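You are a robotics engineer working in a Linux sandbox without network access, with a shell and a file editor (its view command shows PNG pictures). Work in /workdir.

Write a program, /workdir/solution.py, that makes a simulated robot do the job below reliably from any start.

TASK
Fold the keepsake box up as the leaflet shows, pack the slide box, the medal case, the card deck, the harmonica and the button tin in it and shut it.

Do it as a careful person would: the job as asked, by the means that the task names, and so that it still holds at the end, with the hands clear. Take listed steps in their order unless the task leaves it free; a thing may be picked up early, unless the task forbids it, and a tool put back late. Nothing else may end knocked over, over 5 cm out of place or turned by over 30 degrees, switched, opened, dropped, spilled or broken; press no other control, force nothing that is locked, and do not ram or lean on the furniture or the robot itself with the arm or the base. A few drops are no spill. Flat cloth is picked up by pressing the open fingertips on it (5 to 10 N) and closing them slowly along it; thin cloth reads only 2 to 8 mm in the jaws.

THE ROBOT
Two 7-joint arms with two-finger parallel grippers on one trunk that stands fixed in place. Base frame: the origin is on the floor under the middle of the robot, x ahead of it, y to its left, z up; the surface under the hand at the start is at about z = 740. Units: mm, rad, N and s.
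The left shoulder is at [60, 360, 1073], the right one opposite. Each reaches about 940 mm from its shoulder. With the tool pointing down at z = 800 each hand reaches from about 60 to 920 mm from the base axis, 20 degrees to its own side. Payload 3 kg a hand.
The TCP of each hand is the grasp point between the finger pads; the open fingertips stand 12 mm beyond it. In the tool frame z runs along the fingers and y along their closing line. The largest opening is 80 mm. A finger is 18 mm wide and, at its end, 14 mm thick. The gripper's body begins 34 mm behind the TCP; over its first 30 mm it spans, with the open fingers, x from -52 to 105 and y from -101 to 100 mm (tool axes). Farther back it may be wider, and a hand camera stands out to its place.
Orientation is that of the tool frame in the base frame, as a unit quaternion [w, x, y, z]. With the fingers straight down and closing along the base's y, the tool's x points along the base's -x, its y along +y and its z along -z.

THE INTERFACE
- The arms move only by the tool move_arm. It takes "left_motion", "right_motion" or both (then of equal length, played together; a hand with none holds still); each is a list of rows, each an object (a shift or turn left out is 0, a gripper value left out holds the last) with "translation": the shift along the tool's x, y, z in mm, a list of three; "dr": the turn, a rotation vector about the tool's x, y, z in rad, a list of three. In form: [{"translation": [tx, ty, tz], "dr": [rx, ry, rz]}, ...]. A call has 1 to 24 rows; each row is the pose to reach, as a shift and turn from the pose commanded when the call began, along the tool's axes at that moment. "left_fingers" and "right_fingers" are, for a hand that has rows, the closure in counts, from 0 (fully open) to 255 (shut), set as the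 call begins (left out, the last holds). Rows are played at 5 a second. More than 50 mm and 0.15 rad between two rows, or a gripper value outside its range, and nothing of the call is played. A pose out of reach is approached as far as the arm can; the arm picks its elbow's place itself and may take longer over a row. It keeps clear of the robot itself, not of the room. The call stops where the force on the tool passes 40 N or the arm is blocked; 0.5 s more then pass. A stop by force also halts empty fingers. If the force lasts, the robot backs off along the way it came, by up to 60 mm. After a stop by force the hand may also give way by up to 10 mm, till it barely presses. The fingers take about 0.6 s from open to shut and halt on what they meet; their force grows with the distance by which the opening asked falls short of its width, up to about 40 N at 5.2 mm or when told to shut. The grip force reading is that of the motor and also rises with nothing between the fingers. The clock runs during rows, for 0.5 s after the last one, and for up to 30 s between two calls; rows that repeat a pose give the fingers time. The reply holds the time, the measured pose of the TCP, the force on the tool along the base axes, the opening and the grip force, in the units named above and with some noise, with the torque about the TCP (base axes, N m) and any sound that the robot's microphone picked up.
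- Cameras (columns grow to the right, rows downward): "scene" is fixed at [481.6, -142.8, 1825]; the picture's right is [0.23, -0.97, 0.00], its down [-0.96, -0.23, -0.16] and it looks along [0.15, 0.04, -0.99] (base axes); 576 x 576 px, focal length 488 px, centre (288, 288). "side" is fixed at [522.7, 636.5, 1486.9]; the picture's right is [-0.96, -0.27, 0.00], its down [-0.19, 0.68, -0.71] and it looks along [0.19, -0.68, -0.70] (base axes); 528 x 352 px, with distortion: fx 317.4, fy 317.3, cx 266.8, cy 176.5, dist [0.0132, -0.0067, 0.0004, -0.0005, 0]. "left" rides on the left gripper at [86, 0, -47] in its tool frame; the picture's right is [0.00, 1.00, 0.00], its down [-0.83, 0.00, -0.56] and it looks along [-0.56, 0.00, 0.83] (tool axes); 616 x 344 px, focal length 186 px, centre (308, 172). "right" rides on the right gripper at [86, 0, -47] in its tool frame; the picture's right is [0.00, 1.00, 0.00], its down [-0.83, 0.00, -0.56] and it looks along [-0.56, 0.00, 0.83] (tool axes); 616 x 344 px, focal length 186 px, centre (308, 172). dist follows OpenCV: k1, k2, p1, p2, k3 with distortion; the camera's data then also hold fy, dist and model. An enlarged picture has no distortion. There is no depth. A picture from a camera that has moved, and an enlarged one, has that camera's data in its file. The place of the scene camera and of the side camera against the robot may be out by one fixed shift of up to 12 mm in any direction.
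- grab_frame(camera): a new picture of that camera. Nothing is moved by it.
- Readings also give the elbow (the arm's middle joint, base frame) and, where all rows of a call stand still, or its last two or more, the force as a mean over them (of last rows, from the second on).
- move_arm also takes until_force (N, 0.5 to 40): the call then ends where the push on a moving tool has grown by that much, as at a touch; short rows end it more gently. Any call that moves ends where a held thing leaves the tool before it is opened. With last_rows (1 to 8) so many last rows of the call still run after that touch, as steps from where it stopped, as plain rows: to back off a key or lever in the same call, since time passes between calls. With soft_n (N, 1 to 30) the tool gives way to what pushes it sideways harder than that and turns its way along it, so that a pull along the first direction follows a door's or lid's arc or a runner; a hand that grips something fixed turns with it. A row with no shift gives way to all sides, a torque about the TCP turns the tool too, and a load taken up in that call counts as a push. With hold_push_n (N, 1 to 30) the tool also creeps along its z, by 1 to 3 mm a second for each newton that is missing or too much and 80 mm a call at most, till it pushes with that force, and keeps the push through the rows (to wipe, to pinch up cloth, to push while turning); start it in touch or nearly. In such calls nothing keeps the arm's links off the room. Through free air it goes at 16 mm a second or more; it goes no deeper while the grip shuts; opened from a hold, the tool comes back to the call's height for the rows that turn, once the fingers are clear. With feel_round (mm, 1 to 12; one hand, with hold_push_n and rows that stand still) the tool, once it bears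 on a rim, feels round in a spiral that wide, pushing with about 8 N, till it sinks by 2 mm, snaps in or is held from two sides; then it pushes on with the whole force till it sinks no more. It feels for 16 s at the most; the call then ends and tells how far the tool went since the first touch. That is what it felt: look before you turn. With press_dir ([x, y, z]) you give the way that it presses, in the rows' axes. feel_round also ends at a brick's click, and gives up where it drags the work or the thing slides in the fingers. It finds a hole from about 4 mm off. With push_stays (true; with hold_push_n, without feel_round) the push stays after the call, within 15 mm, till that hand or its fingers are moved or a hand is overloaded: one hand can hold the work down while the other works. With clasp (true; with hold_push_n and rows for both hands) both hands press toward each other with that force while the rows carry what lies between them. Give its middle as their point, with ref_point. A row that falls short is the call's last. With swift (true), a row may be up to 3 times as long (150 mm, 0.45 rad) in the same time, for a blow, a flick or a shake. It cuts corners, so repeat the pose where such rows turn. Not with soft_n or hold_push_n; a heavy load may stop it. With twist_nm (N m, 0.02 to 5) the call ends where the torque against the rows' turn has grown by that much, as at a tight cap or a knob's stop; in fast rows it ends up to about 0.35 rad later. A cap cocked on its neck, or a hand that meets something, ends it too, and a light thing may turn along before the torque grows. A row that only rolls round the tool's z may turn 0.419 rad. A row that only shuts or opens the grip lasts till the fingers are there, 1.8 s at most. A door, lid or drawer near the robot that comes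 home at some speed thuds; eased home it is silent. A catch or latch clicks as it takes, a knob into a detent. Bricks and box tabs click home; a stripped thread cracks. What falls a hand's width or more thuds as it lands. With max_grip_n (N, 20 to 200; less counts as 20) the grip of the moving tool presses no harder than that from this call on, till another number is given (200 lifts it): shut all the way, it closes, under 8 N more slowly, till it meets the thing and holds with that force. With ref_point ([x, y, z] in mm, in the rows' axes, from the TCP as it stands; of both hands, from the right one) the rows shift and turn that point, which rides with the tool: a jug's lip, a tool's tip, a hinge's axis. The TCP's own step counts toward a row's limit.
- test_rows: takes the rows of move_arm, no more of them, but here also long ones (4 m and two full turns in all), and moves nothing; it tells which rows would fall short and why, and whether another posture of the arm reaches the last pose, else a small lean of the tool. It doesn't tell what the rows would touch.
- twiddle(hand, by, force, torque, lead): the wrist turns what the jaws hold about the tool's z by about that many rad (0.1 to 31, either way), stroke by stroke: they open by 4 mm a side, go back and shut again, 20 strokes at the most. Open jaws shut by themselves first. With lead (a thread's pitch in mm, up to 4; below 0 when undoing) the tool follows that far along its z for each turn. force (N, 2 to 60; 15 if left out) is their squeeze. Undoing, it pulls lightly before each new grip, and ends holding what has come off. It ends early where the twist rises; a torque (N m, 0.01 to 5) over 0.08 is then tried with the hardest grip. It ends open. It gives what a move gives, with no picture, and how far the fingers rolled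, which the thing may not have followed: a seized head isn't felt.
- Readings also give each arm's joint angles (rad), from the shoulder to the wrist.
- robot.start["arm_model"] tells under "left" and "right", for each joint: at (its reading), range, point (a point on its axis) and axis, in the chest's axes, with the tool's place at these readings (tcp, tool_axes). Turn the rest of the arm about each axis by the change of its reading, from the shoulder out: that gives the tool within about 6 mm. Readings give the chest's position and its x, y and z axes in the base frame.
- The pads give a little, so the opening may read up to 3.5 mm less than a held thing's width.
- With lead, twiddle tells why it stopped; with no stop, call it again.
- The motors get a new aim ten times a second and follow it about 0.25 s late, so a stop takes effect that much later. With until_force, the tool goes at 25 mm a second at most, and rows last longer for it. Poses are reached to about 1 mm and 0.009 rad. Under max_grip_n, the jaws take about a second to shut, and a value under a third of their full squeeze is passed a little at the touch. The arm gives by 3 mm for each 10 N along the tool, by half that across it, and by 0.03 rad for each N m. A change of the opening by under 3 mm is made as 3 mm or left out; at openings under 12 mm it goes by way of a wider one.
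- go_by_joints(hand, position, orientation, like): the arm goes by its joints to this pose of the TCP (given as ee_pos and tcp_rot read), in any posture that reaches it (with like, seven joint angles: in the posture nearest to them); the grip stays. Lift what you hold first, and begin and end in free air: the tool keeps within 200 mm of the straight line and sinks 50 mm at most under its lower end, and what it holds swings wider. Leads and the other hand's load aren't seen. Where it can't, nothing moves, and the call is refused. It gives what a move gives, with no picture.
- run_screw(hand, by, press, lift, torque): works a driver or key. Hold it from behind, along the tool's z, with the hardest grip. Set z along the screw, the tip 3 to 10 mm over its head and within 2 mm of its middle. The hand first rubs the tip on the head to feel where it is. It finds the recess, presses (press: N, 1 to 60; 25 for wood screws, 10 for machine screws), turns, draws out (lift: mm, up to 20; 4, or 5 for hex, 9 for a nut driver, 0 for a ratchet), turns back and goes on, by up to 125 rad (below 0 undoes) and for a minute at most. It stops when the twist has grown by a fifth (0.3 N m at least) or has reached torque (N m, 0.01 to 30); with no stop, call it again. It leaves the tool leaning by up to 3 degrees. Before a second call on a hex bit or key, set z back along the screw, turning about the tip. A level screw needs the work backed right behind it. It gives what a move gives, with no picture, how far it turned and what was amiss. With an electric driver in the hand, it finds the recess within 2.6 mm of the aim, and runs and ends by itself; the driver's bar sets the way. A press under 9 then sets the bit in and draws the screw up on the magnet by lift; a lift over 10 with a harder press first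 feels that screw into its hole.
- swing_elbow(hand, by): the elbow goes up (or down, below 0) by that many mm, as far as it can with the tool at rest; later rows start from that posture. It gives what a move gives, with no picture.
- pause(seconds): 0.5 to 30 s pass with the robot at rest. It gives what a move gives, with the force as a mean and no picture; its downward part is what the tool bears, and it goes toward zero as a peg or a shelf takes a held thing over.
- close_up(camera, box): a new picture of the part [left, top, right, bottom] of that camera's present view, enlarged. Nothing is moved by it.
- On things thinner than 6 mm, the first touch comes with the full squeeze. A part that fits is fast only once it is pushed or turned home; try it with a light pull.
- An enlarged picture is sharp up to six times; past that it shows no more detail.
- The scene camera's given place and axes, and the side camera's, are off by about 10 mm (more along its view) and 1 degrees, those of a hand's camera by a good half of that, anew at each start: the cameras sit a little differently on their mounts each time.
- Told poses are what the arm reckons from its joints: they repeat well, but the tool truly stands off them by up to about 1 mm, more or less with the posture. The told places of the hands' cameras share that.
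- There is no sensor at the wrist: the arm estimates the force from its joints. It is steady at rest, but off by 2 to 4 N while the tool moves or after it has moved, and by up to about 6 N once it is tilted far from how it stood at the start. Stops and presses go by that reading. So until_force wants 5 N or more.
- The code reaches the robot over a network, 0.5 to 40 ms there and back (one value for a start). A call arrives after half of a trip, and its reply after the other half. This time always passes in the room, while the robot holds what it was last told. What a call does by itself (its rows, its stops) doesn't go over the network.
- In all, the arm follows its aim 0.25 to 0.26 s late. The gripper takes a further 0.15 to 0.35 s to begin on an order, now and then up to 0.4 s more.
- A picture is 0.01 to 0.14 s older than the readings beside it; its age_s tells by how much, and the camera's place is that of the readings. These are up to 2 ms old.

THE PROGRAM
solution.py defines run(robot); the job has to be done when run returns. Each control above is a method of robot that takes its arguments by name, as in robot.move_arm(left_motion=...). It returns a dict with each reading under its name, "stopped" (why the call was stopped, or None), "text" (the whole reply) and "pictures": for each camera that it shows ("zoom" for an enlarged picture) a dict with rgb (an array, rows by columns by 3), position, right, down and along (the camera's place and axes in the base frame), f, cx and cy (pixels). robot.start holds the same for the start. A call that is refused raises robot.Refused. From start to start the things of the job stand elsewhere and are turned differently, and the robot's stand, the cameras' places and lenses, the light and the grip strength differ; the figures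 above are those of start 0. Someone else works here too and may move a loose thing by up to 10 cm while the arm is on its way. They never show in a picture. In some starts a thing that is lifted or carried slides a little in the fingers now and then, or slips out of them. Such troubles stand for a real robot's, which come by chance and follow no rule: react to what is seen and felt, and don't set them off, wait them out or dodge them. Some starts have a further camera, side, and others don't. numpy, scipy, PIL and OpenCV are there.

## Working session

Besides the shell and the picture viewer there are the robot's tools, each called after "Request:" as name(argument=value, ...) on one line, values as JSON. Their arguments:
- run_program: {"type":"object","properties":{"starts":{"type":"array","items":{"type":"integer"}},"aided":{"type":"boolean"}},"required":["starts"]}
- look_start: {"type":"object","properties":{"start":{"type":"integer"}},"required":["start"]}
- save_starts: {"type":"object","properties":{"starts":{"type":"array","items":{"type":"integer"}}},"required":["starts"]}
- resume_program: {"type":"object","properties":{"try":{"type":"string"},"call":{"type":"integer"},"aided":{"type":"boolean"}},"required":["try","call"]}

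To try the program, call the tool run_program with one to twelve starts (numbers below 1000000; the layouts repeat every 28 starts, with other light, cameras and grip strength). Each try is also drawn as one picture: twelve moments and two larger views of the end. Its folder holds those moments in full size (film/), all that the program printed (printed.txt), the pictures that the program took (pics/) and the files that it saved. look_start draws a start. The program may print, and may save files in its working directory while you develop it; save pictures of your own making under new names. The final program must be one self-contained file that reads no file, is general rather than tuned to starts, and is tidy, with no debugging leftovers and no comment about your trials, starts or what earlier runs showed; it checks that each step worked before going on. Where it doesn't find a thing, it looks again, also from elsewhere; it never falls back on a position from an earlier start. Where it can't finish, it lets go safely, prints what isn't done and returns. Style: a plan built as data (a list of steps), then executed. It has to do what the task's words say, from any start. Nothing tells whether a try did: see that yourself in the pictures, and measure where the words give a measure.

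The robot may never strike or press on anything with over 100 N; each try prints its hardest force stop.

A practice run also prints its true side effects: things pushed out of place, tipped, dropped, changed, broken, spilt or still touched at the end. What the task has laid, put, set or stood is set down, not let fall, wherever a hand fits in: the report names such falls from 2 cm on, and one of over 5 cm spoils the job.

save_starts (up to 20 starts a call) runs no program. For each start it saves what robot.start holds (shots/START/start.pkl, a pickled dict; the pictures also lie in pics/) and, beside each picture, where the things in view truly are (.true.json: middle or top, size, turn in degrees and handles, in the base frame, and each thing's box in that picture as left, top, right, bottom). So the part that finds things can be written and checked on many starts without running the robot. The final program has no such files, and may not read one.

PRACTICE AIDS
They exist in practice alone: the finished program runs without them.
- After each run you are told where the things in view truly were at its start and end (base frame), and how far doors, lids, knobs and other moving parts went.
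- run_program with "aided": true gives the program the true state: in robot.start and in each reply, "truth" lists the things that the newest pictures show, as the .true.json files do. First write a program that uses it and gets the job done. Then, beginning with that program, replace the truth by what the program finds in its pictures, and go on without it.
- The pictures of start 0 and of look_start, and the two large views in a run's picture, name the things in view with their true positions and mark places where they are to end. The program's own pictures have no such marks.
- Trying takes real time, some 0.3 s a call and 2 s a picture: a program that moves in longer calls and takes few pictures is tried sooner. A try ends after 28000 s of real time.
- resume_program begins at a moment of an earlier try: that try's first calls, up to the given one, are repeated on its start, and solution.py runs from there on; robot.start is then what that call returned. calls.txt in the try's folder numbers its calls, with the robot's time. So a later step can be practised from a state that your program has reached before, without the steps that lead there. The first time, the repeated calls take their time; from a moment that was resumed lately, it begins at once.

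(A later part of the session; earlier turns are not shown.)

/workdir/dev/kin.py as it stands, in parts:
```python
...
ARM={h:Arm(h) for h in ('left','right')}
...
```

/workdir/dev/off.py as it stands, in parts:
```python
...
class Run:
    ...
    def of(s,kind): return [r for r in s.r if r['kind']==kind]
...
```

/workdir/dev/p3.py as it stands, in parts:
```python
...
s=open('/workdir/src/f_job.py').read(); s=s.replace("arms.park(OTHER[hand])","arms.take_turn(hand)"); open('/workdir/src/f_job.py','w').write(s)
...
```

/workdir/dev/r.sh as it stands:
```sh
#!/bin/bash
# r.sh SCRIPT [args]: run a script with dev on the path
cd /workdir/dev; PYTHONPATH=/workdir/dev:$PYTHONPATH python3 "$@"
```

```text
truly, at the end (base frame, mm): keepsake box middle [623.0, -211.0, 741.0], turned -1.0 degrees; slide box middle [662.0, -247.0, 753.0], turned -90.0 degrees; keepsake box inside top [623.0, -210.0, 743.0], turned -1.0 degrees; medal case middle [667.0, -166.0, 753.0], turned -91.0 degrees; card deck middle [583.0, -245.0, 752.0], turned 179.0 degrees; harmonica middle [590.0, -140.0, 752.0], turned 179.0 degrees; button tin middle [581.0, -187.0, 753.0], turned -47.0 degrees; keepsake box left front ear middle [550.0, -314.0, 767.0], turned to 89.6 degrees (shut 90.0, open 0.0); keepsake box left side middle [521.0, -210.0, 767.0], turned to 89.3 degrees (shut 90.0, open 0.0); keepsake box left lid wing middle [529.0, -207.0, 772.0], turned to 97.1 degrees (shut 90.0, open 0.0); keepsake box wall top middle [622.0, -315.0, 793.0], turned to 89.2 degrees (shut 90.0, open 0.0); keepsake box front wall middle [622.0, -318.0, 767.0], turned to 89.4 degrees (shut 90.0, open 0.0); keepsake box lid flap middle [622.0, -306.0, 770.0], turned to 87.0 degrees (shut 90.0, open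 0.0); keepsake box inner wall middle [622.0, -311.0, 768.0], turned to 90.0 degrees (shut 90.0, open 0.0); keepsake box lid middle [623.0, -204.0, 792.0], turned to 92.7 degrees (shut 90.0, open 0.0); keepsake box right front ear middle [694.0, -315.0, 767.0], turned to 89.6 degrees (shut 90.0, open 0.0)
truly, parts that move: keepsake box inner wall turns from 90 (shut) to 0 (open) degrees: 0 at the start, -0.5 to 108.8 on the way, 90 at the end; keepsake box left lid wing turns from 90 (shut) to 0 (open) degrees: 0 at the start, 0 to 166.4 on the way, 97.1 at the end; keepsake box lid turns from 90 (shut) to 0 (open) degrees: 0 at the start, -2.2 to 92.7 on the way, 92.7 at the end; keepsake box wall top turns from 90 (shut) to 0 (open) degrees: -0 at the start, -0.2 to 98.4 on the way, 89.2 at the end; keepsake box left front ear turns from 90 (shut) to 0 (open) degrees: -0 at the start, -77.1 to 143.9 on the way, 89.6 at the end; keepsake box front wall turns from 90 (shut) to 0 (open) degrees: -0 at the start, -0.1 to 90.6 on the way, 89.4 at the end; keepsake box lid flap turns from 90 (shut) to 0 (open) degrees: 0 at the start, 0 to 109.8 on the way, 87 at the end; keepsake box left back ear turns from 90 (shut) to 0 (open) degrees: 0 at the start, -77.6 to 149.8 on the way, 89.5 at the end
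DONE call 1265 t 1768 real 2020

start 207: the program ran to its end; ended at 1834 s after 1423 calls; force stops 4, the hardest at 45 N; side effects: none; picture: runs/108_start207/film.png
truly, at the start (base frame, mm): keepsake box middle [648.0, -28.0, 741.0], turned 12.0 degrees; slide box middle [778.0, 350.0, 750.0], turned 24.0 degrees; keepsake box inside top [647.0, -26.0, 743.0], turned 12.0 degrees; medal case middle [816.0, 471.0, 750.0], turned 131.0 degrees; card deck middle [936.0, -364.0, 749.0], turned -176.0 degrees; harmonica middle [667.0, -432.0, 749.0], turned 163.0 degrees; button tin middle [753.0, -316.0, 750.0], turned -52.0 degrees; keepsake box lid middle [595.0, 226.0, 741.0], turned to -0.0 degrees (shut 90.0, open 0.0); keepsake box right lid wing middle [709.0, 254.0, 741.0], turned to 0.0 degrees (shut 90.0, open 0.0); keepsake box lid flap middle [570.0, 346.0, 741.0], turned to 0.0 degrees (shut 90.0, open 0.0); keepsake box back wall middle [621.0, 102.0, 741.0], turned to -0.0 degrees (shut 90.0, open 0.0); keepsake box left lid wing middle [479.0, 206.0, 741.0], turned to 0.0 degrees (shut 90.0, open 0.0); keepsake box right back ear middle [745.0, 127.0, 741.0], turned to 0.0 degrees (shut 90.0, open 0.0); keepsake box left back ear middle [497.0, 76.0, 741.0], turned to 0.0 degrees (shut 90.0, open 0.0); keepsake box left front ear middle [550.0, -183.0, 741.0], turned to -0.0 degrees (shut 90.0, open 0.0); keepsake box inner wall middle [686.0, -213.0, 741.0], turned to 0.0 degrees (shut 90.0, open 0.0)
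truly, at the end (base frame, mm): keepsake box middle [622.0, -211.0, 741.0], turned 0.0 degrees; slide box middle [661.0, -249.0, 753.0], turned -90.0 degrees; keepsake box inside top [622.0, -209.0, 743.0], turned 0.0 degrees; medal case middle [665.0, -169.0, 753.0], turned 89.0 degrees; card deck middle [582.0, -243.0, 752.0], turned -180.0 degrees; harmonica middle [588.0, -140.0, 752.0], turned -180.0 degrees; button tin middle [581.0, -183.0, 753.0], turned 39.0 degrees; keepsake box left front ear middle [549.0, -314.0, 767.0], turned to 89.6 degrees (shut 90.0, open 0.0); keepsake box left side middle [520.0, -210.0, 767.0], turned to 89.4 degrees (shut 90.0, open 0.0); keepsake box left lid wing middle [525.0, -206.0, 771.0], turned to 89.8 degrees (shut 90.0, open 0.0); keepsake box wall top middle [621.0, -314.0, 793.0], turned to 89.4 degrees (shut 90.0, open 0.0); keepsake box front wall middle [621.0, -317.0, 767.0], turned to 89.4 degrees (shut 90.0, open 0.0); keepsake box inner wall middle [621.0, -310.0, 768.0], turned to 89.8 degrees (shut 90.0, open 0.0); keepsake box lid flap middle [621.0, -306.0, 768.0], turned to 86.6 degrees (shut 90.0, open 0.0); keepsake box lid middle [622.0, -204.0, 791.0], turned to 93.2 degrees (shut 90.0, open 0.0); keepsake box right front ear middle [694.0, -314.0, 767.0], turned to 89.6 degrees (shut 90.0, open 0.0)
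truly, parts that move: keepsake box lid turns from 90 (shut) to 0 (open) degrees: -0 at the start, -1.7 to 93.2 on the way, 93.2 at the end; keepsake box right lid wing turns from 90 (shut) to 0 (open) degrees: 0 at the start, 0 to 164 on the way, 95.5 at the end; keepsake box lid flap turns from 90 (shut) to 0 (open) degrees: 0 at the start, 0 to 111.6 on the way, 86.6 at the end; keepsake box back wall turns from 90 (shut) to 0 (open) degrees: -0 at the start, -0.3 to 90.5 on the way, 87.6 at the end; keepsake box left lid wing turns from 90 (shut) to 0 (open) degrees: 0 at the start, 0 to 153.9 on the way, 89.8 at the end; keepsake box right back ear turns from 90 (shut) to 0 (open) degrees: 0 at the start, -78 to 148 on the way, 89.5 at the end; keepsake box left back ear turns from 90 (shut) to 0 (open) degrees: 0 at the start, -77.5 to 152.2 on the way, 89.5 at the end; keepsake box left front ear turns from 90 (shut) to 0 (open) degrees: -0 at the start, -77.1 to 146.4 on the way, 89.6 at the end
DONE call 1423 t 1834 real 2068

start 208: the program ran to its end; ended at 1785 s after 1386 calls; force stops 2, the hardest at 42 N; side effects: none; picture: runs/108_start208/film.png
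truly, at the start (base frame, mm): keepsake box middle [708.0, 6.0, 741.0], turned -173.0 degrees; slide box middle [570.0, 421.0, 750.0], turned 119.0 degrees; keepsake box inside top [708.0, 4.0, 743.0], turned -173.0 degrees; medal case middle [722.0, 385.0, 750.0], turned 34.0 degrees; card deck middle [524.0, -358.0, 749.0], turned 102.0 degrees; harmonica middle [511.0, -193.0, 749.0], turned 77.0 degrees; button tin middle [907.0, -398.0, 750.0], turned 85.0 degrees; keepsake box right front ear middle [566.0, 122.0, 741.0], turned to -0.0 degrees (shut 90.0, open 0.0); keepsake box inner wall middle [685.0, 194.0, 741.0], turned to 0.0 degrees (shut 90.0, open 0.0); keepsake box wall top middle [688.0, 166.0, 741.0], turned to -0.0 degrees (shut 90.0, open 0.0); keepsake box right lid wing middle [623.0, -269.0, 741.0], turned to 0.0 degrees (shut 90.0, open 0.0); keepsake box front wall middle [692.0, 137.0, 741.0], turned to -0.0 degrees (shut 90.0, open 0.0); keepsake box lid flap middle [754.0, -373.0, 741.0], turned to 0.0 degrees (shut 90.0, open 0.0); keepsake box lid middle [739.0, -252.0, 741.0], turned to 0.0 degrees (shut 90.0, open 0.0); keepsake box right side middle [582.0, -10.0, 741.0], turned to 0.0 degrees (shut 90.0, open 0.0); keepsake box right back ear middle [598.0, -140.0, 741.0], turned to 0.0 degrees (shut 90.0, open 0.0)
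truly, at the end (base frame, mm): keepsake box middle [623.0, 213.0, 741.0], turned -180.0 degrees; slide box middle [662.0, 248.0, 753.0], turned 90.0 degrees; keepsake box inside top [623.0, 211.0, 743.0], turned -180.0 degrees; medal case middle [668.0, 169.0, 753.0], turned -91.0 degrees; card deck middle [584.0, 246.0, 752.0], turned -180.0 degrees; harmonica middle [585.0, 144.0, 756.0], turned 0.0 degrees; button tin middle [582.0, 187.0, 753.0], turned 175.0 degrees; keepsake box right front ear middle [550.0, 316.0, 767.0], turned to 89.6 degrees (shut 90.0, open 0.0); keepsake box right side middle [522.0, 212.0, 767.0], turned to 90.4 degrees (shut 90.0, open 0.0); keepsake box right lid wing middle [528.0, 208.0, 771.0], turned to 96.1 degrees (shut 90.0, open 0.0); keepsake box wall top middle [622.0, 316.0, 793.0], turned to 88.2 degrees (shut 90.0, open 0.0); keepsake box front wall middle [622.0, 319.0, 767.0], turned to 89.4 degrees (shut 90.0, open 0.0); keepsake box inner wall middle [622.0, 312.0, 768.0], turned to 91.0 degrees (shut 90.0, open 0.0); keepsake box lid flap middle [622.0, 308.0, 768.0], turned to 86.4 degrees (shut 90.0, open 0.0); keepsake box lid middle [623.0, 205.0, 791.0], turned to 93.3 degrees (shut 90.0, open 0.0); keepsake box left front ear middle [695.0, 316.0, 767.0], turned to 89.6 degrees (shut 90.0, open 0.0)
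truly, parts that move: keepsake box right front ear turns from 90 (shut) to 0 (open) degrees: -0 at the start, -76.9 to 144 on the way, 89.6 at the end; keepsake box inner wall turns from 90 (shut) to 0 (open) degrees: 0 at the start, -0.5 to 107.8 on the way, 91 at the end; keepsake box wall top turns from 90 (shut) to 0 (open) degrees: -0 at the start, -0.2 to 97 on the way, 88.2 at the end; keepsake box right lid wing turns from 90 (shut) to 0 (open) degrees: 0 at the start, 0 to 162.8 on the way, 96.1 at the end; keepsake box front wall turns from 90 (shut) to 0 (open) degrees: -0 at the start, -0.1 to 90.5 on the way, 89.4 at the end; keepsake box lid flap turns from 90 (shut) to 0 (open) degrees: 0 at the start, 0 to 106.7 on the way, 86.4 at the end; keepsake box lid turns from 90 (shut) to 0 (open) degrees: 0 at the start, -1.9 to 93.3 on the way, 93.3 at the end; keepsake box right side turns from 90 (shut) to 0 (open) degrees: 0 at the start, 0 to 161.8 on the way, 90.4 at the end
GAVE UP take the hands clear stopped (right hand): the arm was blocked; the commanded pose is now the measured one call 1384 t 1782

start 209: the program ran to its end; ended at 1752 s after 1326 calls; force stops 2, the hardest at 40 N; side effects: none; picture: runs/108_start209/film.png
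truly, at the start (base frame, mm): keepsake box middle [662.0, -2.0, 741.0], turned 4.0 degrees; slide box middle [644.0, 477.0, 750.0], turned 56.0 degrees; keepsake box inside top [662.0, -1.0, 743.0], turned 4.0 degrees; medal case middle [775.0, 505.0, 750.0], turned -126.0 degrees; card deck middle [663.0, -400.0, 749.0], turned 33.0 degrees; harmonica middle [857.0, -293.0, 749.0], turned -40.0 degrees; button tin middle [776.0, -458.0, 750.0], turned -173.0 degrees; keepsake box left back ear middle [527.0, 121.0, 741.0], turned to 0.0 degrees (shut 90.0, open 0.0); keepsake box back wall middle [653.0, 130.0, 741.0], turned to -0.0 degrees (shut 90.0, open 0.0); keepsake box left lid wing middle [528.0, 252.0, 741.0], turned to 0.0 degrees (shut 90.0, open 0.0); keepsake box lid middle [645.0, 256.0, 741.0], turned to 0.0 degrees (shut 90.0, open 0.0); keepsake box left side middle [535.0, -10.0, 741.0], turned to 0.0 degrees (shut 90.0, open 0.0); keepsake box right lid wing middle [762.0, 267.0, 741.0], turned to 0.0 degrees (shut 90.0, open 0.0); keepsake box right back ear middle [780.0, 137.0, 741.0], turned to 0.0 degrees (shut 90.0, open 0.0); keepsake box lid flap middle [637.0, 379.0, 741.0], turned to 0.0 degrees (shut 90.0, open 0.0); keepsake box left front ear middle [543.0, -143.0, 741.0], turned to -0.0 degrees (shut 90.0, open 0.0)
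truly, at the end (base frame, mm): keepsake box middle [620.0, -208.0, 741.0], turned -1.0 degrees; slide box middle [659.0, -249.0, 753.0], turned -92.0 degrees; keepsake box inside top [620.0, -207.0, 743.0], turned -1.0 degrees; medal case middle [665.0, -169.0, 753.0], turned 89.0 degrees; card deck middle [581.0, -244.0, 752.0], turned -1.0 degrees; button tin middle [579.0, -182.0, 753.0], turned -84.0 degrees; keepsake box left front ear middle [546.0, -310.0, 767.0], turned to 89.6 degrees (shut 90.0, open 0.0); keepsake box left side middle [518.0, -206.0, 767.0], turned to 89.3 degrees (shut 90.0, open 0.0); keepsake box left lid wing middle [524.0, -203.0, 771.0], turned to 93.3 degrees (shut 90.0, open 0.0); keepsake box wall top middle [618.0, -312.0, 793.0], turned to 89.3 degrees (shut 90.0, open 0.0); keepsake box front wall middle [618.0, -315.0, 767.0], turned to 89.4 degrees (shut 90.0, open 0.0); keepsake box inner wall middle [618.0, -308.0, 768.0], turned to 89.9 degrees (shut 90.0, open 0.0); keepsake box lid flap middle [618.0, -304.0, 770.0], turned to 86.9 degrees (shut 90.0, open 0.0); keepsake box lid middle [620.0, -201.0, 792.0], turned to 92.8 degrees (shut 90.0, open 0.0); keepsake box right front ear middle [690.0, -313.0, 767.0], turned to 89.6 degrees (shut 90.0, open 0.0); keepsake box left back ear middle [549.0, -104.0, 767.0], turned to 89.5 degrees (shut 90.0, open 0.0)
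truly, parts that move: keepsake box left back ear turns from 90 (shut) to 0 (open) degrees: 0 at the start, -76.5 to 152.9 on the way, 89.5 at the end; keepsake box back wall turns from 90 (shut) to 0 (open) degrees: -0 at the start, -0.2 to 90.5 on the way, 87.6 at the end; keepsake box left lid wing turns from 90 (shut) to 0 (open) degrees: 0 at the start, 0 to 160 on the way, 93.3 at the end; keepsake box lid turns from 90 (shut) to 0 (open) degrees: 0 at the start, -2 to 92.8 on the way, 92.8 at the end; keepsake box left side turns from 90 (shut) to 0 (open) degrees: 0 at the start, 0 to 161.6 on the way, 89.3 at the end; keepsake box right lid wing turns from 90 (shut) to 0 (open) degrees: 0 at the start, 0 to 164.7 on the way, 96.3 at the end; keepsake box right back ear turns from 90 (shut) to 0 (open) degrees: 0 at the start, -78.3 to 152 on the way, 89.5 at the end; keepsake box lid flap turns from 90 (shut) to 0 (open) degrees: 0 at the start, 0 to 108.6 on the way, 86.9 at the end
DONE call 1326 t 1752 real 2027
```

```bash
cd /workdir; tail -40 runs/108_start208/log.txt | cut -c1-220; tail -14 runs/108_start208/calls.txt | cut -c1-260; echo; grep -n "harmonica" runs/108_start209/log.txt | cut -c1-200
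```

```text
#1364 1753s   extra {'the right forearm leant on something, up to 17 N': '', 'hardest press of base, trunk or arm so far': '34 N'}
#1364 1753s  < let_go T 623 -213 0 FW=89 WT=88 IW=91 BW=88 LID=93 FL=86 NS=90 nfe=90 NW=96
#1365 1756s   extra {'the right forearm leant on something, up to 13 N': '', 'hardest press of base, trunk or arm so far': '34 N'}
#1366 1758s   extra {'the right forearm leant on something, up to 6 N': '', 'hardest press of base, trunk or arm so far': '34 N'}
#1367 1762s   extra {'hardest press of base, trunk or arm so far': '34 N'}
#1368 1763s   extra {'the right forearm leant on something, up to 10 N': '', 'hardest press of base, trunk or arm so far': '34 N'}
#1369 1764s   extra {'the right forearm leant on something, up to 13 N': '', 'hardest press of base, trunk or arm so far': '34 N'}
#1370 1765s   extra {'the right forearm leant on something, up to 4 N': '', 'hardest press of base, trunk or arm so far': '34 N'}
#1372 1767s   extra {'the right forearm leant on something, up to 11 N': '', 'hardest press of base, trunk or arm so far': '34 N'}
#1373 1768s   extra {'the right forearm leant on something, up to 6 N': '', 'hardest press of base, trunk or arm so far': '34 N'}
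#1374 1768s   measure ok [0.94, 0.8] 0.1s at 623 -213 -0.3 err -0.2 -0.4 -0.3 | FW=90/89 WT=96/88 IW=91/91 BW=85/nan LID=94/93 FL=88/86 NS=86/90 nfe=87/90 nbe=87/nan NW=97/96 FS=93/nan ffe=87/90 fbe=85/nan FWg=96/nan
#1374 1768s STEP 30 take the hands clear (real 1986)
#1375 1769s   STOP go_by_joints stopped (right hand): the arm was blocked (forearm on something outside); the commanded pose is | T 623 -213 0 FW=89 WT=88 IW=91 LID=93 FL=86 NS=90 nfe=90 NW=96 ffe=90
#1375 1769s   extra {'the right forearm leant on something, up to 27 N': '', 'hardest press of base, trunk or arm so far': '34 N', 'stopped (right hand)': 'the arm was blocked (forearm on something outside); the commande
#1375 1769s  > let_go
#1376 1770s   STOP go_by_joints stopped (right hand): the arm was blocked (forearm on something outside); the commanded pose is | T 623 -213 0 FW=89 WT=88 IW=91 LID=93 FL=86 NS=90 nfe=90 NW=96 ffe=90
#1376 1770s   extra {'the right forearm leant on something, up to 39 N': '', 'hardest press of base, trunk or arm so far': '37 N', 'stopped (right hand)': 'the arm was blocked (forearm on something outside); the commande
#1377 1772s   extra {'hardest press of base, trunk or arm so far': '37 N'}
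#1378 1773s   extra {'hardest press of base, trunk or arm so far': '37 N'}
#1378 1773s  < let_go T 623 -213 0 FW=89 WT=88 IW=91 BW=88 LID=93 FL=86 NS=90 nfe=90 NW=96
#1379 1775s   STOP go_by_joints stopped (right hand): the arm was blocked (forearm on something outside); the commanded pose is | T 623 -213 0 FW=89 WT=88 IW=91 BW=88 LID=93 FL=86 NS=90 nfe=90 NW=96
#1379 1775s   extra {'the right forearm leant on something, up to 30 N': '', 'hardest press of base, trunk or arm so far': '37 N', 'stopped (right hand)': 'the arm was blocked (forearm on something outside); the commande
#1379 1775s  > let_go
#1380 1776s   STOP go_by_joints stopped (right hand): the arm was blocked; the commanded pose is now the measured one | T 623 -213 0 FW=89 WT=88 IW=91 LID=93 FL=86 NS=90 nfe=90 NW=96 ffe=90
#1380 1776s   extra {'the right forearm leant on something, up to 30 N': '', 'hardest press of base, trunk or arm so far': '37 N', 'stopped (right hand)': 'the arm was blocked; the commanded pose is now the measured one'
#1381 1778s   extra {'the right forearm leant on something, up to 17 N': '', 'hardest press of base, trunk or arm so far': '37 N'}
#1381 1778s  < let_go T 623 -213 0 FW=89 WT=88 IW=91 LID=93 FL=86 NS=90 nfe=90 NW=96 ffe=90
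#1382 1779s   STOP go_by_joints stopped (right hand): the arm was blocked; the commanded pose is now the measured one | T 623 -213 0 FW=89 WT=88 IW=91 LID=93 FL=86 NS=90 nfe=90 NW=96 ffe=90
#1382 1779s   extra {'the right forearm leant on something, up to 33 N': '', 'hardest press of base, trunk or arm so far': '37 N', 'stopped (right hand)': 'the arm was blocked; the commanded pose is now the measured one'
#1382 1779s  > let_go
#1383 1780s   STOP go_by_joints stopped (right hand): the arm was blocked (forearm on something outside); the commanded pose is | T 623 -213 0 FW=89 WT=88 IW=91 LID=93 FL=86 NS=90 nfe=90 NW=96 ffe=90
#1383 1780s   extra {'the right forearm leant on something, up to 55 N': '', 'hardest press of base, trunk or arm so far': '37 N', 'stopped (right hand)': 'the arm was blocked (forearm on something outside); the commande
#1384 1782s   extra {'the right forearm leant on something, up to 9 N': '', 'hardest press of base, trunk or arm so far': '37 N'}
#1384 1782s  < let_go T 623 -213 0 FW=89 WT=88 IW=91 LID=93 FL=86 NS=90 nfe=90 NW=96 ffe=90
#1384 1782s GAVE UP stopped (right hand): the arm was blocked; the commanded pose is now the measured one
#1384 1782s  > let_go
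#1385 1784s   STOP go_by_joints stopped (right hand): the arm was blocked; the commanded pose is now the measured one | T 623 -213 0 FW=89 WT=88 IW=91 LID=93 FL=86 NS=90 nfe=90 NW=96 ffe=90
#1385 1784s   extra {'the right forearm leant on something, up to 25 N': '', 'hardest press of base, trunk or arm so far': '37 N', 'stopped (right hand)': 'the arm was blocked; the commanded pose is now the measured one'
#1386 1785s   extra {'hardest press of base, trunk or arm so far': '37 N'}
#1386 1785s  < let_go T 623 -213 0 FW=89 WT=88 IW=91 LID=93 FL=86 NS=90 nfe=90 NW=96 ffe=90
1373 1767.7 s pause
1374 1767.7 s grab_frame
1375 1768.8 s go_by_joints
1376 1770.5 s go_by_joints
1377 1771.8 s move_arm
1378 1773.4 s go_by_joints
1379 1774.6 s go_by_joints
1380 1775.5 s go_by_joints
1381 1777.5 s move_arm
1382 1779.2 s go_by_joints
1383 1780.5 s go_by_joints
1384 1781.8 s move_arm
1385 1783.5 s go_by_joints
1386 1784.8 s move_arm

11:#52 60s   sight harmonica ok [ 856.  -287.1  -39. ] err [-1.   5.9  1. ] [0.82, 0.89]
199:#1192 1561s STEP 24 pack the harmonica (real 1792)
200:#1195 1564s   sight harmonica ok [ 856.2 -290.9  -40.5] err [-0.8  2.1 -0.5] [0.89]
201:#1195 1564s  > slide right harmonica [806.4, -295.2]
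203:#1208 1580s   sight harmonica ok [ 803.5 -296.5  -39.8] err [-2.5  2.5  0.2] [0.95]
204:#1208 1580s  > take right harmonica
207:#1220 1593s  > is_centred right harmonica
211:#1228 1602s   sight harmonica ok [606.1  41.   -3. ] err [-4.9  3.  -1. ] [0.81]
```

View /workdir/runs/108_start208/film.png

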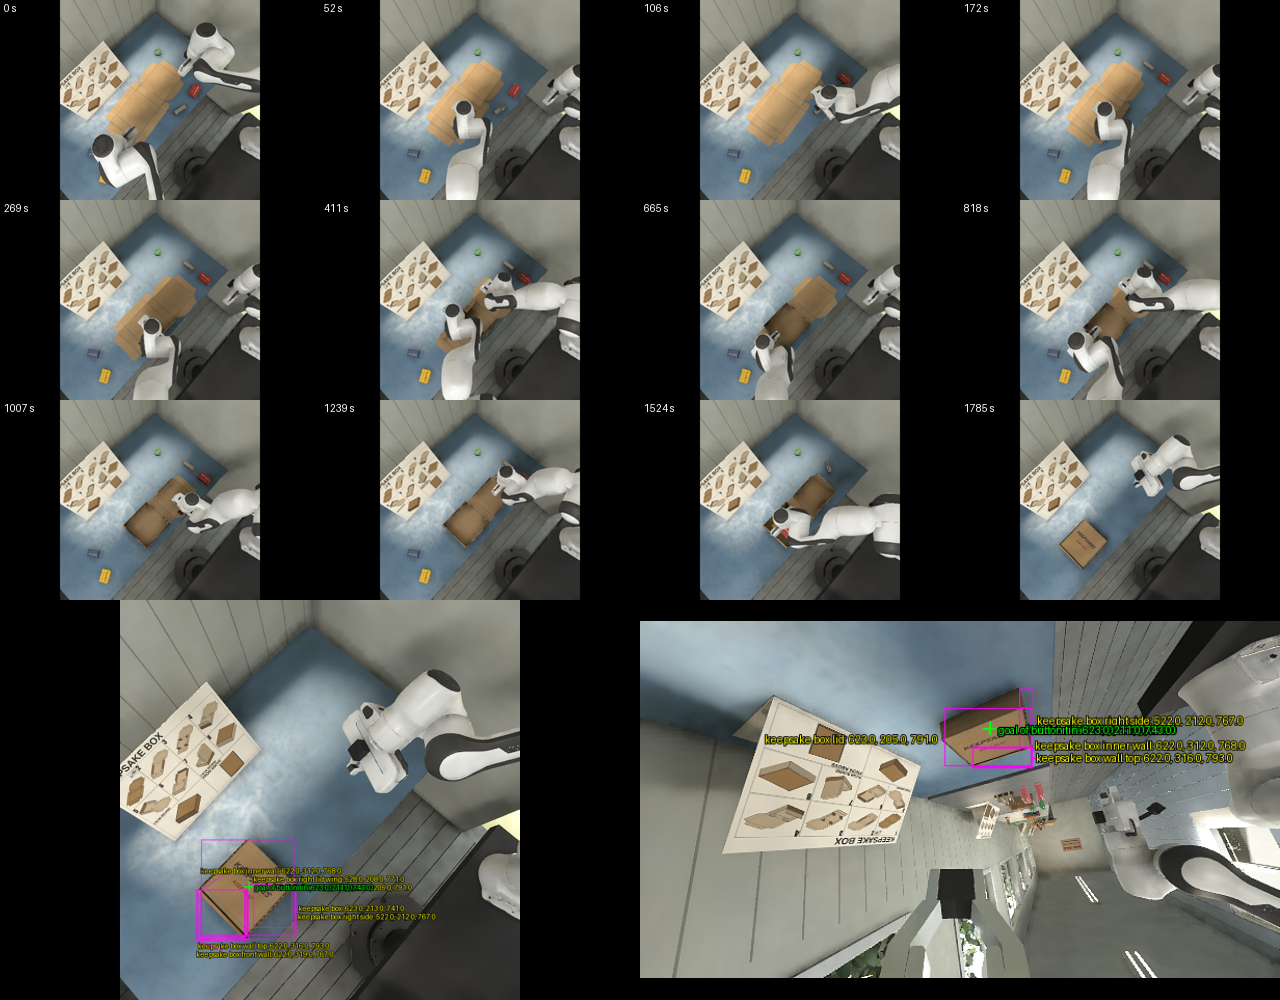

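```bash
cd /workdir; grep -n "STEP 2[5-9]" runs/108_start208/log.txt; awk '/STEP 26/{p=1} p' runs/108_start208/log.txt | cut -c1-230 | head -60; cd dev; cat > /tmp/q.py <<'E'
from off import *
r=Run('108_start208')
for m in r.moves:
    if m['n']>=1300 and m['hand']=='right':
        print(m['n'], np.round(m['pos']), np.round(m['rot'],2), np.round(m['q']['right'],2), m['opts'], (m['stopped'] or '')[:40])
E
./r.sh /tmp/q.py
```

```text
249:#1256 1587s STEP 25 pack the button tin (real 1767)
262:#1292 1634s STEP 26 draw the box along (real 1804)
267:#1306 1655s STEP 27 raise the back wall and the lid (real 1824)
272:#1331 1700s STEP 28 bring the lid down and tuck its flap in (real 1909)
274:#1354 1734s STEP 29 press the lid shut (real 1964)
#1292 1634s STEP 26 draw the box along (real 1804)
#1292 1634s  > drag right 9.5 15
#1297 1641s   measure ok [0.94] 0.0s at 600 -29 -0.7 err -0.6 0.8 0.3 | FW=89/89 WT=94/90 IW=90/90 BW=6/nan LID=1/nan FL=51/nan NS=90/90 nfe=85/90 nbe=87/87 NW=97/nan FS=92/90 ffe=85/90 fbe=85/86 FWg=96/nan
#1306 1655s   measure ok [0.94] 0.0s at 619 -205 0.1 err -0.7 0.6 0.1 | FW=90/89 WT=94/88 IW=90/91 BW=5/nan FL=51/nan NS=91/90 nfe=85/90 nbe=87/87 NW=97/nan FS=92/90 ffe=85/90 fbe=85/86 FWg=96/nan
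#1306 1655s  < drag T 620 -206 0 FW=89 WT=88 IW=91 NS=90 nfe=90 nbe=87 FS=90 ffe=90 fbe=86
#1306 1655s STEP 27 raise the back wall and the lid (real 1824)
#1309 1658s   measure ok [0.99, 0.72] 0.1s at 621 -207 0.3 err 0.8 -1.1 0.3 | FW=91/89 WT=94/88 IW=90/91 BW=2/7 LID=4/nan FL=51/nan NS=89/90 nfe=85/90 nbe=87/87 NW=97/97 FS=95/nan ffe=85/nan fbe=85/86 FWg=96/nan
#1318 1678s   elbow left [266.1, 393.9, 1323.9] -> [212.0, 305.9, 1357.0]
#1318 1678s   extra {'left hand out of reach, approached as far as the arm can': 'row 1'}
#1330 1698s   measure ok [0.89] 0.0s at 622 -212 0.4 err -0.8 -3.9 0.4 | FW=93/nan WT=94/nan IW=90/nan BW=86/88 LID=8/6 FL=58/58 NS=90/90 nfe=87/nan nbe=87/90 NW=97/97 FS=93/90 ffe=86/nan fbe=85/90 FWg=96/95
#1331 1700s STEP 28 bring the lid down and tuck its flap in (real 1909)
#1354 1734s   measure ok [0.94, 0.77] 0.1s at 622 -213 -0.2 err -0.8 -0.2 -0.2 | FW=91/nan WT=95/nan IW=91/nan BW=83/87 LID=88/84 FL=89/nan NS=87/90 nfe=87/90 nbe=87/89 NW=97/96 FS=92/90 ffe=87/nan fbe=85/89 FWg=96/95
#1354 1734s STEP 29 press the lid shut (real 1964)
#1361 1749s   STOP go_by_joints stopped (right hand): the arm was blocked (forearm on something outside); the commanded pose is | T 623 -213 0 FW=89 WT=88 IW=91 LID=93 FL=86 nfe=90 NW=96 ffe=90 FWg=95
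#1361 1749s   extra {'the right forearm leant on something, up to 62 N': '', 'hardest press of base, trunk or arm so far': '34 N', 'stopped (right hand)': 'the arm was blocked (forearm on something outside); the commanded pose is 
#1361 1749s  > let_go
#1362 1750s   STOP go_by_joints stopped (right hand): the arm was blocked (forearm on something outside); the commanded pose is | T 623 -213 0 FW=89 WT=88 IW=91 LID=93 FL=86 nfe=90 NW=96 ffe=90 FWg=95
#1362 1750s   extra {'the right forearm leant on something, up to 23 N': '', 'hardest press of base, trunk or arm so far': '34 N', 'stopped (right hand)': 'the arm was blocked (forearm on something outside); the commanded pose is 
#1363 1751s   extra {'the right forearm leant on something, up to 14 N': '', 'hardest press of base, trunk or arm so far': '34 N'}
#1364 1753s   extra {'the right forearm leant on something, up to 17 N': '', 'hardest press of base, trunk or arm so far': '34 N'}
#1364 1753s  < let_go T 623 -213 0 FW=89 WT=88 IW=91 BW=88 LID=93 FL=86 NS=90 nfe=90 NW=96
#1365 1756s   extra {'the right forearm leant on something, up to 13 N': '', 'hardest press of base, trunk or arm so far': '34 N'}
#1366 1758s   extra {'the right forearm leant on something, up to 6 N': '', 'hardest press of base, trunk or arm so far': '34 N'}
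#1367 1762s   extra {'hardest press of base, trunk or arm so far': '34 N'}
#1368 1763s   extra {'the right forearm leant on something, up to 10 N': '', 'hardest press of base, trunk or arm so far': '34 N'}
#1369 1764s   extra {'the right forearm leant on something, up to 13 N': '', 'hardest press of base, trunk or arm so far': '34 N'}
#1370 1765s   extra {'the right forearm leant on something, up to 4 N': '', 'hardest press of base, trunk or arm so far': '34 N'}
#1372 1767s   extra {'the right forearm leant on something, up to 11 N': '', 'hardest press of base, trunk or arm so far': '34 N'}
#1373 1768s   extra {'the right forearm leant on something, up to 6 N': '', 'hardest press of base, trunk or arm so far': '34 N'}
#1374 1768s   measure ok [0.94, 0.8] 0.1s at 623 -213 -0.3 err -0.2 -0.4 -0.3 | FW=90/89 WT=96/88 IW=91/91 BW=85/nan LID=94/93 FL=88/86 NS=86/90 nfe=87/90 nbe=87/nan NW=97/96 FS=93/nan ffe=87/90 fbe=85/nan FWg=96/nan
#1374 1768s STEP 30 take the hands clear (real 1986)
#1375 1769s   STOP go_by_joints stopped (right hand): the arm was blocked (forearm on something outside); the commanded pose is | T 623 -213 0 FW=89 WT=88 IW=91 LID=93 FL=86 NS=90 nfe=90 NW=96 ffe=90
#1375 1769s   extra {'the right forearm leant on something, up to 27 N': '', 'hardest press of base, trunk or arm so far': '34 N', 'stopped (right hand)': 'the arm was blocked (forearm on something outside); the commanded pose is 
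#1375 1769s  > let_go
#1376 1770s   STOP go_by_joints stopped (right hand): the arm was blocked (forearm on something outside); the commanded pose is | T 623 -213 0 FW=89 WT=88 IW=91 LID=93 FL=86 NS=90 nfe=90 NW=96 ffe=90
#1376 1770s   extra {'the right forearm leant on something, up to 39 N': '', 'hardest press of base, trunk or arm so far': '37 N', 'stopped (right hand)': 'the arm was blocked (forearm on something outside); the commanded pose is 
#1377 1772s   extra {'hardest press of base, trunk or arm so far': '37 N'}
#1378 1773s   extra {'hardest press of base, trunk or arm so far': '37 N'}
#1378 1773s  < let_go T 623 -213 0 FW=89 WT=88 IW=91 BW=88 LID=93 FL=86 NS=90 nfe=90 NW=96
#1379 1775s   STOP go_by_joints stopped (right hand): the arm was blocked (forearm on something outside); the commanded pose is | T 623 -213 0 FW=89 WT=88 IW=91 BW=88 LID=93 FL=86 NS=90 nfe=90 NW=96
#1379 1775s   extra {'the right forearm leant on something, up to 30 N': '', 'hardest press of base, trunk or arm so far': '37 N', 'stopped (right hand)': 'the arm was blocked (forearm on something outside); the commanded pose is 
#1379 1775s  > let_go
#1380 1776s   STOP go_by_joints stopped (right hand): the arm was blocked; the commanded pose is now the measured one | T 623 -213 0 FW=89 WT=88 IW=91 LID=93 FL=86 NS=90 nfe=90 NW=96 ffe=90
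#1380 1776s   extra {'the right forearm leant on something, up to 30 N': '', 'hardest press of base, trunk or arm so far': '37 N', 'stopped (right hand)': 'the arm was blocked; the commanded pose is now the measured one'}
#1381 1778s   extra {'the right forearm leant on something, up to 17 N': '', 'hardest press of base, trunk or arm so far': '37 N'}
#1381 1778s  < let_go T 623 -213 0 FW=89 WT=88 IW=91 LID=93 FL=86 NS=90 nfe=90 NW=96 ffe=90
#1382 1779s   STOP go_by_joints stopped (right hand): the arm was blocked; the commanded pose is now the measured one | T 623 -213 0 FW=89 WT=88 IW=91 LID=93 FL=86 NS=90 nfe=90 NW=96 ffe=90
#1382 1779s   extra {'the right forearm leant on something, up to 33 N': '', 'hardest press of base, trunk or arm so far': '37 N', 'stopped (right hand)': 'the arm was blocked; the commanded pose is now the measured one'}
#1382 1779s  > let_go
#1383 1780s   STOP go_by_joints stopped (right hand): the arm was blocked (forearm on something outside); the commanded pose is | T 623 -213 0 FW=89 WT=88 IW=91 LID=93 FL=86 NS=90 nfe=90 NW=96 ffe=90
#1383 1780s   extra {'the right forearm leant on something, up to 55 N': '', 'hardest press of base, trunk or arm so far': '37 N', 'stopped (right hand)': 'the arm was blocked (forearm on something outside); the commanded pose is 
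#1384 1782s   extra {'the right forearm leant on something, up to 9 N': '', 'hardest press of base, trunk or arm so far': '37 N'}
#1384 1782s  < let_go T 623 -213 0 FW=89 WT=88 IW=91 LID=93 FL=86 NS=90 nfe=90 NW=96 ffe=90
#1384 1782s GAVE UP stopped (right hand): the arm was blocked; the commanded pose is now the measured one
#1384 1782s  > let_go
#1385 1784s   STOP go_by_joints stopped (right hand): the arm was blocked; the commanded pose is now the measured one | T 623 -213 0 FW=89 WT=88 IW=91 LID=93 FL=86 NS=90 nfe=90 NW=96 ffe=90
#1385 1784s   extra {'the right forearm leant on something, up to 25 N': '', 'hardest press of base, trunk or arm so far': '37 N', 'stopped (right hand)': 'the arm was blocked; the commanded pose is now the measured one'}
#1386 1785s   extra {'hardest press of base, trunk or arm so far': '37 N'}
#1386 1785s  < let_go T 623 -213 0 FW=89 WT=88 IW=91 LID=93 FL=86 NS=90 nfe=90 NW=96 ffe=90Traceback (most recent call last):
  File "/tmp/q.py", line 3, in <module>
    for m in r.moves:
             ^^^^^^^
TypeError: 'method' object is not iterable
```

```bash
cd /workdir; grep -c "leant" runs/10[4-8]_*/log.txt | grep -v ":0"; grep -h "leant" runs/10[4-8]_*/log.txt | cut -c1-150 | grep -v "^#13[5-9]" | head -20; grep -l "leant" runs/*/log.txt | tail -20; cat dev/kin.py | head -80
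```

```text
runs/108_start208/log.txt:20
runs/082_start10/log.txt
runs/082_start5/log.txt
runs/084_start5/log.txt
runs/085_start12/log.txt
runs/090_start3/log.txt
runs/097_start3/log.txt
runs/102_start87/log.txt
runs/108_start208/log.txt
import numpy as np,pickle
from scipy.spatial.transform import Rotation as Rot
np.set_printoptions(precision=2,suppress=True,linewidth=160)
def rz(a): return Rot.from_euler('z',a,degrees=True).as_matrix()
def rv(axis,a):
    axis=np.array(axis,float); return Rot.from_rotvec(axis/np.linalg.norm(axis)*np.radians(a)).as_matrix()
DOWN=np.diag([-1.,1.,-1.])
M=pickle.load(open('/workdir/shots/0/start.pkl','rb'))['arm_model']
def rod(a,t):
    K=np.array([[0,-a[2],a[1]],[a[2],0,-a[0]],[-a[1],a[0],0]]); return np.eye(3)+np.sin(t)*K+(1-np.cos(t))*K@K
class Arm:
    def __init__(s,h):
        m=M[h]; s.q0=np.array(m['at']); s.lim=np.array(m['range']); s.pt=np.array(m['point'])+[0,0,1073]; s.ax=np.array(m['axis']); s.ax/=np.linalg.norm(s.ax,axis=1)[:,None]
        s.tcp=np.array(m['tcp'])+[0,0,1073]; s.T=np.array(m['tool_axes']).T; s.h=h
    def fk(s,q):
        R=np.eye(3);t=np.zeros(3);P=[];A=[]
        for i in range(7):
            P.append(R@s.pt[i]+t);A.append(R@s.ax[i])
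            Ri=rod(s.ax[i],q[i]-s.q0[i]); t=t+R@(s.pt[i]-Ri@s.pt[i]); R=R@Ri
        return R@s.tcp+t,R@s.T,np.array(P),np.array(A)
    def ik(s,p,R,q,it=60,null=0.15):
        q=np.array(q,float); mid=s.lim.mean(1); half=(s.lim[:,1]-s.lim[:,0])/2
        for k in range(it):
            t,T,P,A=s.fk(q)
            e=np.r_[(p-t)/300,Rot.from_matrix(R@T.T).as_rotvec()]
            J=np.vstack([np.cross(A,t-P).T/300,A.T])
            Ji=J.T@np.linalg.inv(J@J.T+1e-3*np.eye(6))
            g=-((q-mid)/half)**5*(null if k<it-12 else 0)*3
            dq=Ji@e+(np.eye(7)-Ji@J)@g
            dq*=min(1,0.4/max(abs(dq).max(),1e-9))
            q=np.clip(q+dq,s.lim[:,0],s.lim[:,1])
        t,T,P,A=s.fk(q)
        err=np.linalg.norm(p-t)+300*Rot.from_matrix(R@T.T).magnitude()
        return q,err,np.minimum(q-s.lim[:,0],s.lim[:,1]-q)
    def spheres(s,q):
        t,T,P,A=s.fk(q); S=[]
        def cap(a,b,r):
            for u in np.linspace(0,1,max(2,int(np.linalg.norm(b-a)/30))): S.append(np.r_[a+(b-a)*u,r])
        cap(P[1],P[2],65);cap(P[3]-A[3]*50,P[3]+A[3]*50,65)
        e=P[4]-A[4]*np.sign(A[4]@(P[4]-P[3]))*384
        cap(e,P[4],62); cap(P[5]-A[5]*70,P[5]+A[5]*70,55)
        cap(t-T[:,2]*260,t-T[:,2]*130,52)
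        for z in (-55,-75): cap(t+T@[0,-75,z],t+T@[0,75,z],30)
        cap(t+T@[90,0,-50],t+T@[20,0,-95],20);cap(t+T@[-38,0,-55],t+T@[-38,0,-85],18)
        return np.array(S)
ARM={h:Arm(h) for h in ('left','right')}
def clearance(ql,qr):
    a=ARM['left'].spheres(ql);b=ARM['right'].spheres(qr)
    D=np.linalg.norm(a[:,None,:3]-b[None,:,:3],axis=2)-a[:,None,3]-b[None,:,3]
    i,j=np.unravel_index(D.argmin(),D.shape); return D.min(),a[i,:3],b[j,:3]
if __name__=='__main__':
    for h,q,p in (('left',[0.634, 0.73, 0.12, 1.51, -0.103, 0.906, 0.979],[591.4, -115.5, 875.8]),('right',[-0.159, 1.326, 0.935, 0.766, -0.929, 1.346, 0.248],[839.1, -197.5, 856.7])):
        print(ARM[h].fk(q)[0],p)
    print(clearance([0.634, 0.73, 0.12, 1.51, -0.103, 0.906, 0.979],[-0.159, 1.326, 0.935, 0.766, -0.929, 1.346, 0.248]))
    A=ARM['right']
    # min joint margin (deg) for right arm, tilt about y (outward +) and tilt about x (lean to the right +)
    for y in (-250,-100,50):
      for x in (470,620,780):
        print('pos',x,y)
        for tx in (0,25,45):
            row=[]
            for ty in (-60,-45,-30,-15,0,15,30,45,60):
                R=rv([1,0,0],tx)@rv([0,1,0],-ty)@DOWN
                q,e,m=A.ik(np.array([x,y,760.]),R,A.q0)
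                row.append('  x ' if e>3 else f'{np.degrees(m[:6].min()):3.0f}{"abcdefg"[m[:6].argmin()]}')
            print('  lean',tx,' '.join(row))
```

```bash
cd /workdir/dev; cat off.py | head -40; cat > /tmp/q.py <<'E'
from off import *
import sys
np.set_printoptions(precision=2,suppress=True,linewidth=200)
for name,h in (('108_start208','right'),('108_start209','left'),('108_start200','left')):
    r=Run(name)
    ms=[m for m in r.of('move') if m['hand']==h]
    st=[s['n'] for s in r.of('step') if s['number']==27][0]
    print(name)
    for m in [m for m in ms if m['n']>=st][:12]:
        print(m['n'], np.round(m['pos']), np.round(m['rot'],2), np.round(m['q'][h],2), m['opts'], (m['stopped'] or '')[:40])
E
./r.sh /tmp/q.py; python3 -c "
from kin import *
print(ARM['left'].lim, ARM['right'].lim)"
```

```text
"""offline helpers: from off import *"""
import sys,glob,pickle,json,os
import numpy as np,cv2
from PIL import Image
np.set_printoptions(precision=1,suppress=True,linewidth=200)
exec(''.join(open(f).read() for f in sorted(glob.glob('/workdir/src/[a-z]_*.py'))))
class Run:
    def __init__(s,name):
        s.d=glob.glob(f'/workdir/runs/{name}')[0] if glob.glob(f'/workdir/runs/{name}') else glob.glob(f'/workdir/runs/{name}*')[0]
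        s.r=[]
        with open(s.d+'/rec.pkl','rb') as f:
            while True:
                try: s.r.append(pickle.load(f))
                except EOFError: break
        s.vr={r['n']:r for r in s.r if r['kind']=='view'}
        files=sorted((f for f in glob.glob(s.d+'/pics/*.json') if f.endswith(('left.json','right.json'))),key=lambda f:int(os.path.basename(f).split('_')[0]))
        files=[(f,json.load(open(f))) for f in files]
        s.file={}
        for n,r in s.vr.items():
            for i,(f,j) in enumerate(files):
                if np.abs(np.array(j['position'])-r['picture']['position']).max()<0.12 and np.abs(np.array(j['along'])-r['picture']['along']).max()<2e-3:
                    s.file[n]=f[:-5]+'.png'; files=files[i+1:]; break
    def of(s,kind): return [r for r in s.r if r['kind']==kind]
    def rgb(s,n): return np.array(Image.open(s.file[n]).convert('RGB'))
    def view(s,n,cam=None):
        r=s.vr[n]
        if cam is None:
            cam=Camera(); cam.mount=r['mount'].copy(); cam.cast=r['cast'].copy()
        v=View(dict(r['picture'],rgb=s.rgb(n)),cam,r['flip'],r['tool'],r['gap'],r['load']); v.rgb=s.rgb(n); v.n=n; v.rec=r
        return v
    def moves(s,a,b):
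        for r in s.of('move'):
            if a<=r['n']<=b:
                print(f"#{r['n']} {r['hand'][0]} rows{r['rows']}",np.array(r['pos'])-[0,0,740],'F',np.array(r['F']),f"g{r['gap']:.1f} gf{r['gf']:.0f}",{k.replace('_fingers',''):(round(80*(1-v/255),1) if 'fingers' in k else v) for k,v in r['opts'].items() if k!='press_dir'},r['truth'],'STOP' if r['stopped'] else '')
def overlay(v,state,k=2,things=()):
    im=cv2.resize(v.rgb,None,fx=k,fy=k,interpolation=cv2.INTER_CUBIC)
    if state is not None:
        px,seen=v.project(faces(state)[1])
        for part in RIM_PARTS:
            if seen[part].all(): cv2.polylines(im,[np.int32(((px[part]+.5)*k-.5)*16)],True,(0,0,255),1,cv2.LINE_AA,4)
108_start208
1323 [556. -29. 867.] [ 0.32 -0.62  0.63  0.33] [ 2.45 -0.99 -1.98  2.26  0.4   0.17 -1.81] {'right_fingers': 255} 
1324 [556.  88. 850.] [ 0.33 -0.62  0.63  0.33] [ 2.79 -1.09 -2.06  2.05  0.37  0.06 -1.71] {} 
1336 [652.  88. 785.] [ 0.21 -0.67  0.68  0.21] [ 2.86 -1.46 -2.04  1.52 -1.01  0.59 -0.67] {} 
1359 [652.  28. 785.] [ 0.21 -0.67  0.68  0.21] [ 2.7  -1.43 -2.04  1.66 -1.02  0.57 -0.71] {} 
1360 [652.  28. 870.] [ 0.21 -0.67  0.68  0.21] [ 2.64 -1.31 -1.92  1.73 -0.96  0.66 -0.67] {} 
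1361 [ 613. -165. 1031.] [ 0.24 -0.52  0.78  0.26] [ 1.93 -1.12 -1.57  2.19 -0.7   0.71 -0.53] {'joints': 1} stopped (right hand): the arm was blocke
1362 [ 611. -171. 1040.] [ 0.25 -0.52  0.78  0.26] [ 1.9  -1.12 -1.55  2.21 -0.7   0.71 -0.52] {'joints': 1} stopped (right hand): the arm was blocke
1375 [ 610. -171. 1043.] [ 0.25 -0.52  0.78  0.26] [ 1.9  -1.11 -1.54  2.21 -0.69  0.72 -0.52] {'joints': 1} stopped (right hand): the arm was blocke
1376 [ 608. -169. 1045.] [ 0.25 -0.52  0.78  0.26] [ 1.89 -1.03 -1.54  2.22 -0.58  0.67 -0.59] {'joints': 1} stopped (right hand): the arm was blocke
1379 [ 602. -181. 1061.] [ 0.25 -0.5   0.79  0.26] [ 1.83 -1.02 -1.5   2.25 -0.57  0.68 -0.56] {'joints': 1} stopped (right hand): the arm was blocke
1380 [ 602. -182. 1062.] [ 0.25 -0.5   0.79  0.26] [ 1.82 -1.02 -1.49  2.25 -0.57  0.68 -0.56] {'joints': 1} stopped (right hand): the arm was blocke
1382 [ 599. -180. 1065.] [ 0.25 -0.5   0.79  0.26] [ 1.8  -0.94 -1.49  2.27 -0.46  0.65 -0.63] {'joints': 1} stopped (right hand): the arm was blocke
108_start209
1281 [556.  30. 868.] [ 0.32  0.63  0.63 -0.33] [ 0.86  0.49 -0.47  2.14  1.66  1.02 -2.43] {'left_fingers': 255} 
1282 [555. -86. 850.] [ 0.32  0.63  0.63 -0.33] [ 0.96  0.64 -0.38  1.94  1.78  0.9  -2.33] {} 
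1294 [651. -84. 784.] [ 0.21  0.68  0.67 -0.22] [ 0.95  0.98 -0.48  1.5   1.41  0.85 -1.93] {} 
1317 [653. -25. 784.] [ 0.21  0.68  0.66 -0.22] [ 0.92  0.92 -0.51  1.62  1.44  0.88 -2.06] {} 
1318 [653. -25. 870.] [ 0.21  0.68  0.66 -0.22] [ 0.98  0.76 -0.59  1.69  1.32  0.93 -1.95] {} 
1319 [350. 410. 970.] [0. 0. 1. 0.] [-0.18 -0.68  0.01  2.98  0.    0.84 -0.18] {'joints': 1} 
108_start200
1286 [554.  26. 870.] [ 0.33  0.63  0.62 -0.33] [ 0.91  0.49 -0.52  2.15  1.68  1.04 -2.43] {'left_fingers': 255} 
1287 [554. -90. 852.] [ 0.33  0.63  0.62 -0.33] [ 1.    0.64 -0.42  1.94  1.8   0.92 -2.33] {} 
1299 [650. -91. 784.] [ 0.21  0.67  0.68 -0.21] [ 0.99  1.   -0.52  1.49  1.44  0.84 -1.91] {} 
1322 [651. -30. 784.] [ 0.21  0.67  0.68 -0.21] [ 0.96  0.93 -0.55  1.63  1.47  0.88 -2.03] {} 
1323 [651. -30. 869.] [ 0.21  0.67  0.68 -0.21] [ 1.02  0.77 -0.63  1.7   1.35  0.93 -1.92] {} 
1324 [350. 410. 970.] [0. 0. 1. 0.] [-0.18 -0.68  0.    2.98  0.    0.84 -0.18] {'joints': 1} 
[[-2.86  2.86]
 [-1.73  1.73]
 [-2.86  2.86]
 [ 0.1   3.04]
 [-2.86  2.86]
 [-0.58  3.12]
 [-3.65  2.08]] [[-2.86  2.86]
 [-1.73  1.73]
 [-2.86  2.86]
 [ 0.1   3.04]
 [-2.86  2.86]
 [-0.58  3.12]
 [-3.65  2.08]]
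```

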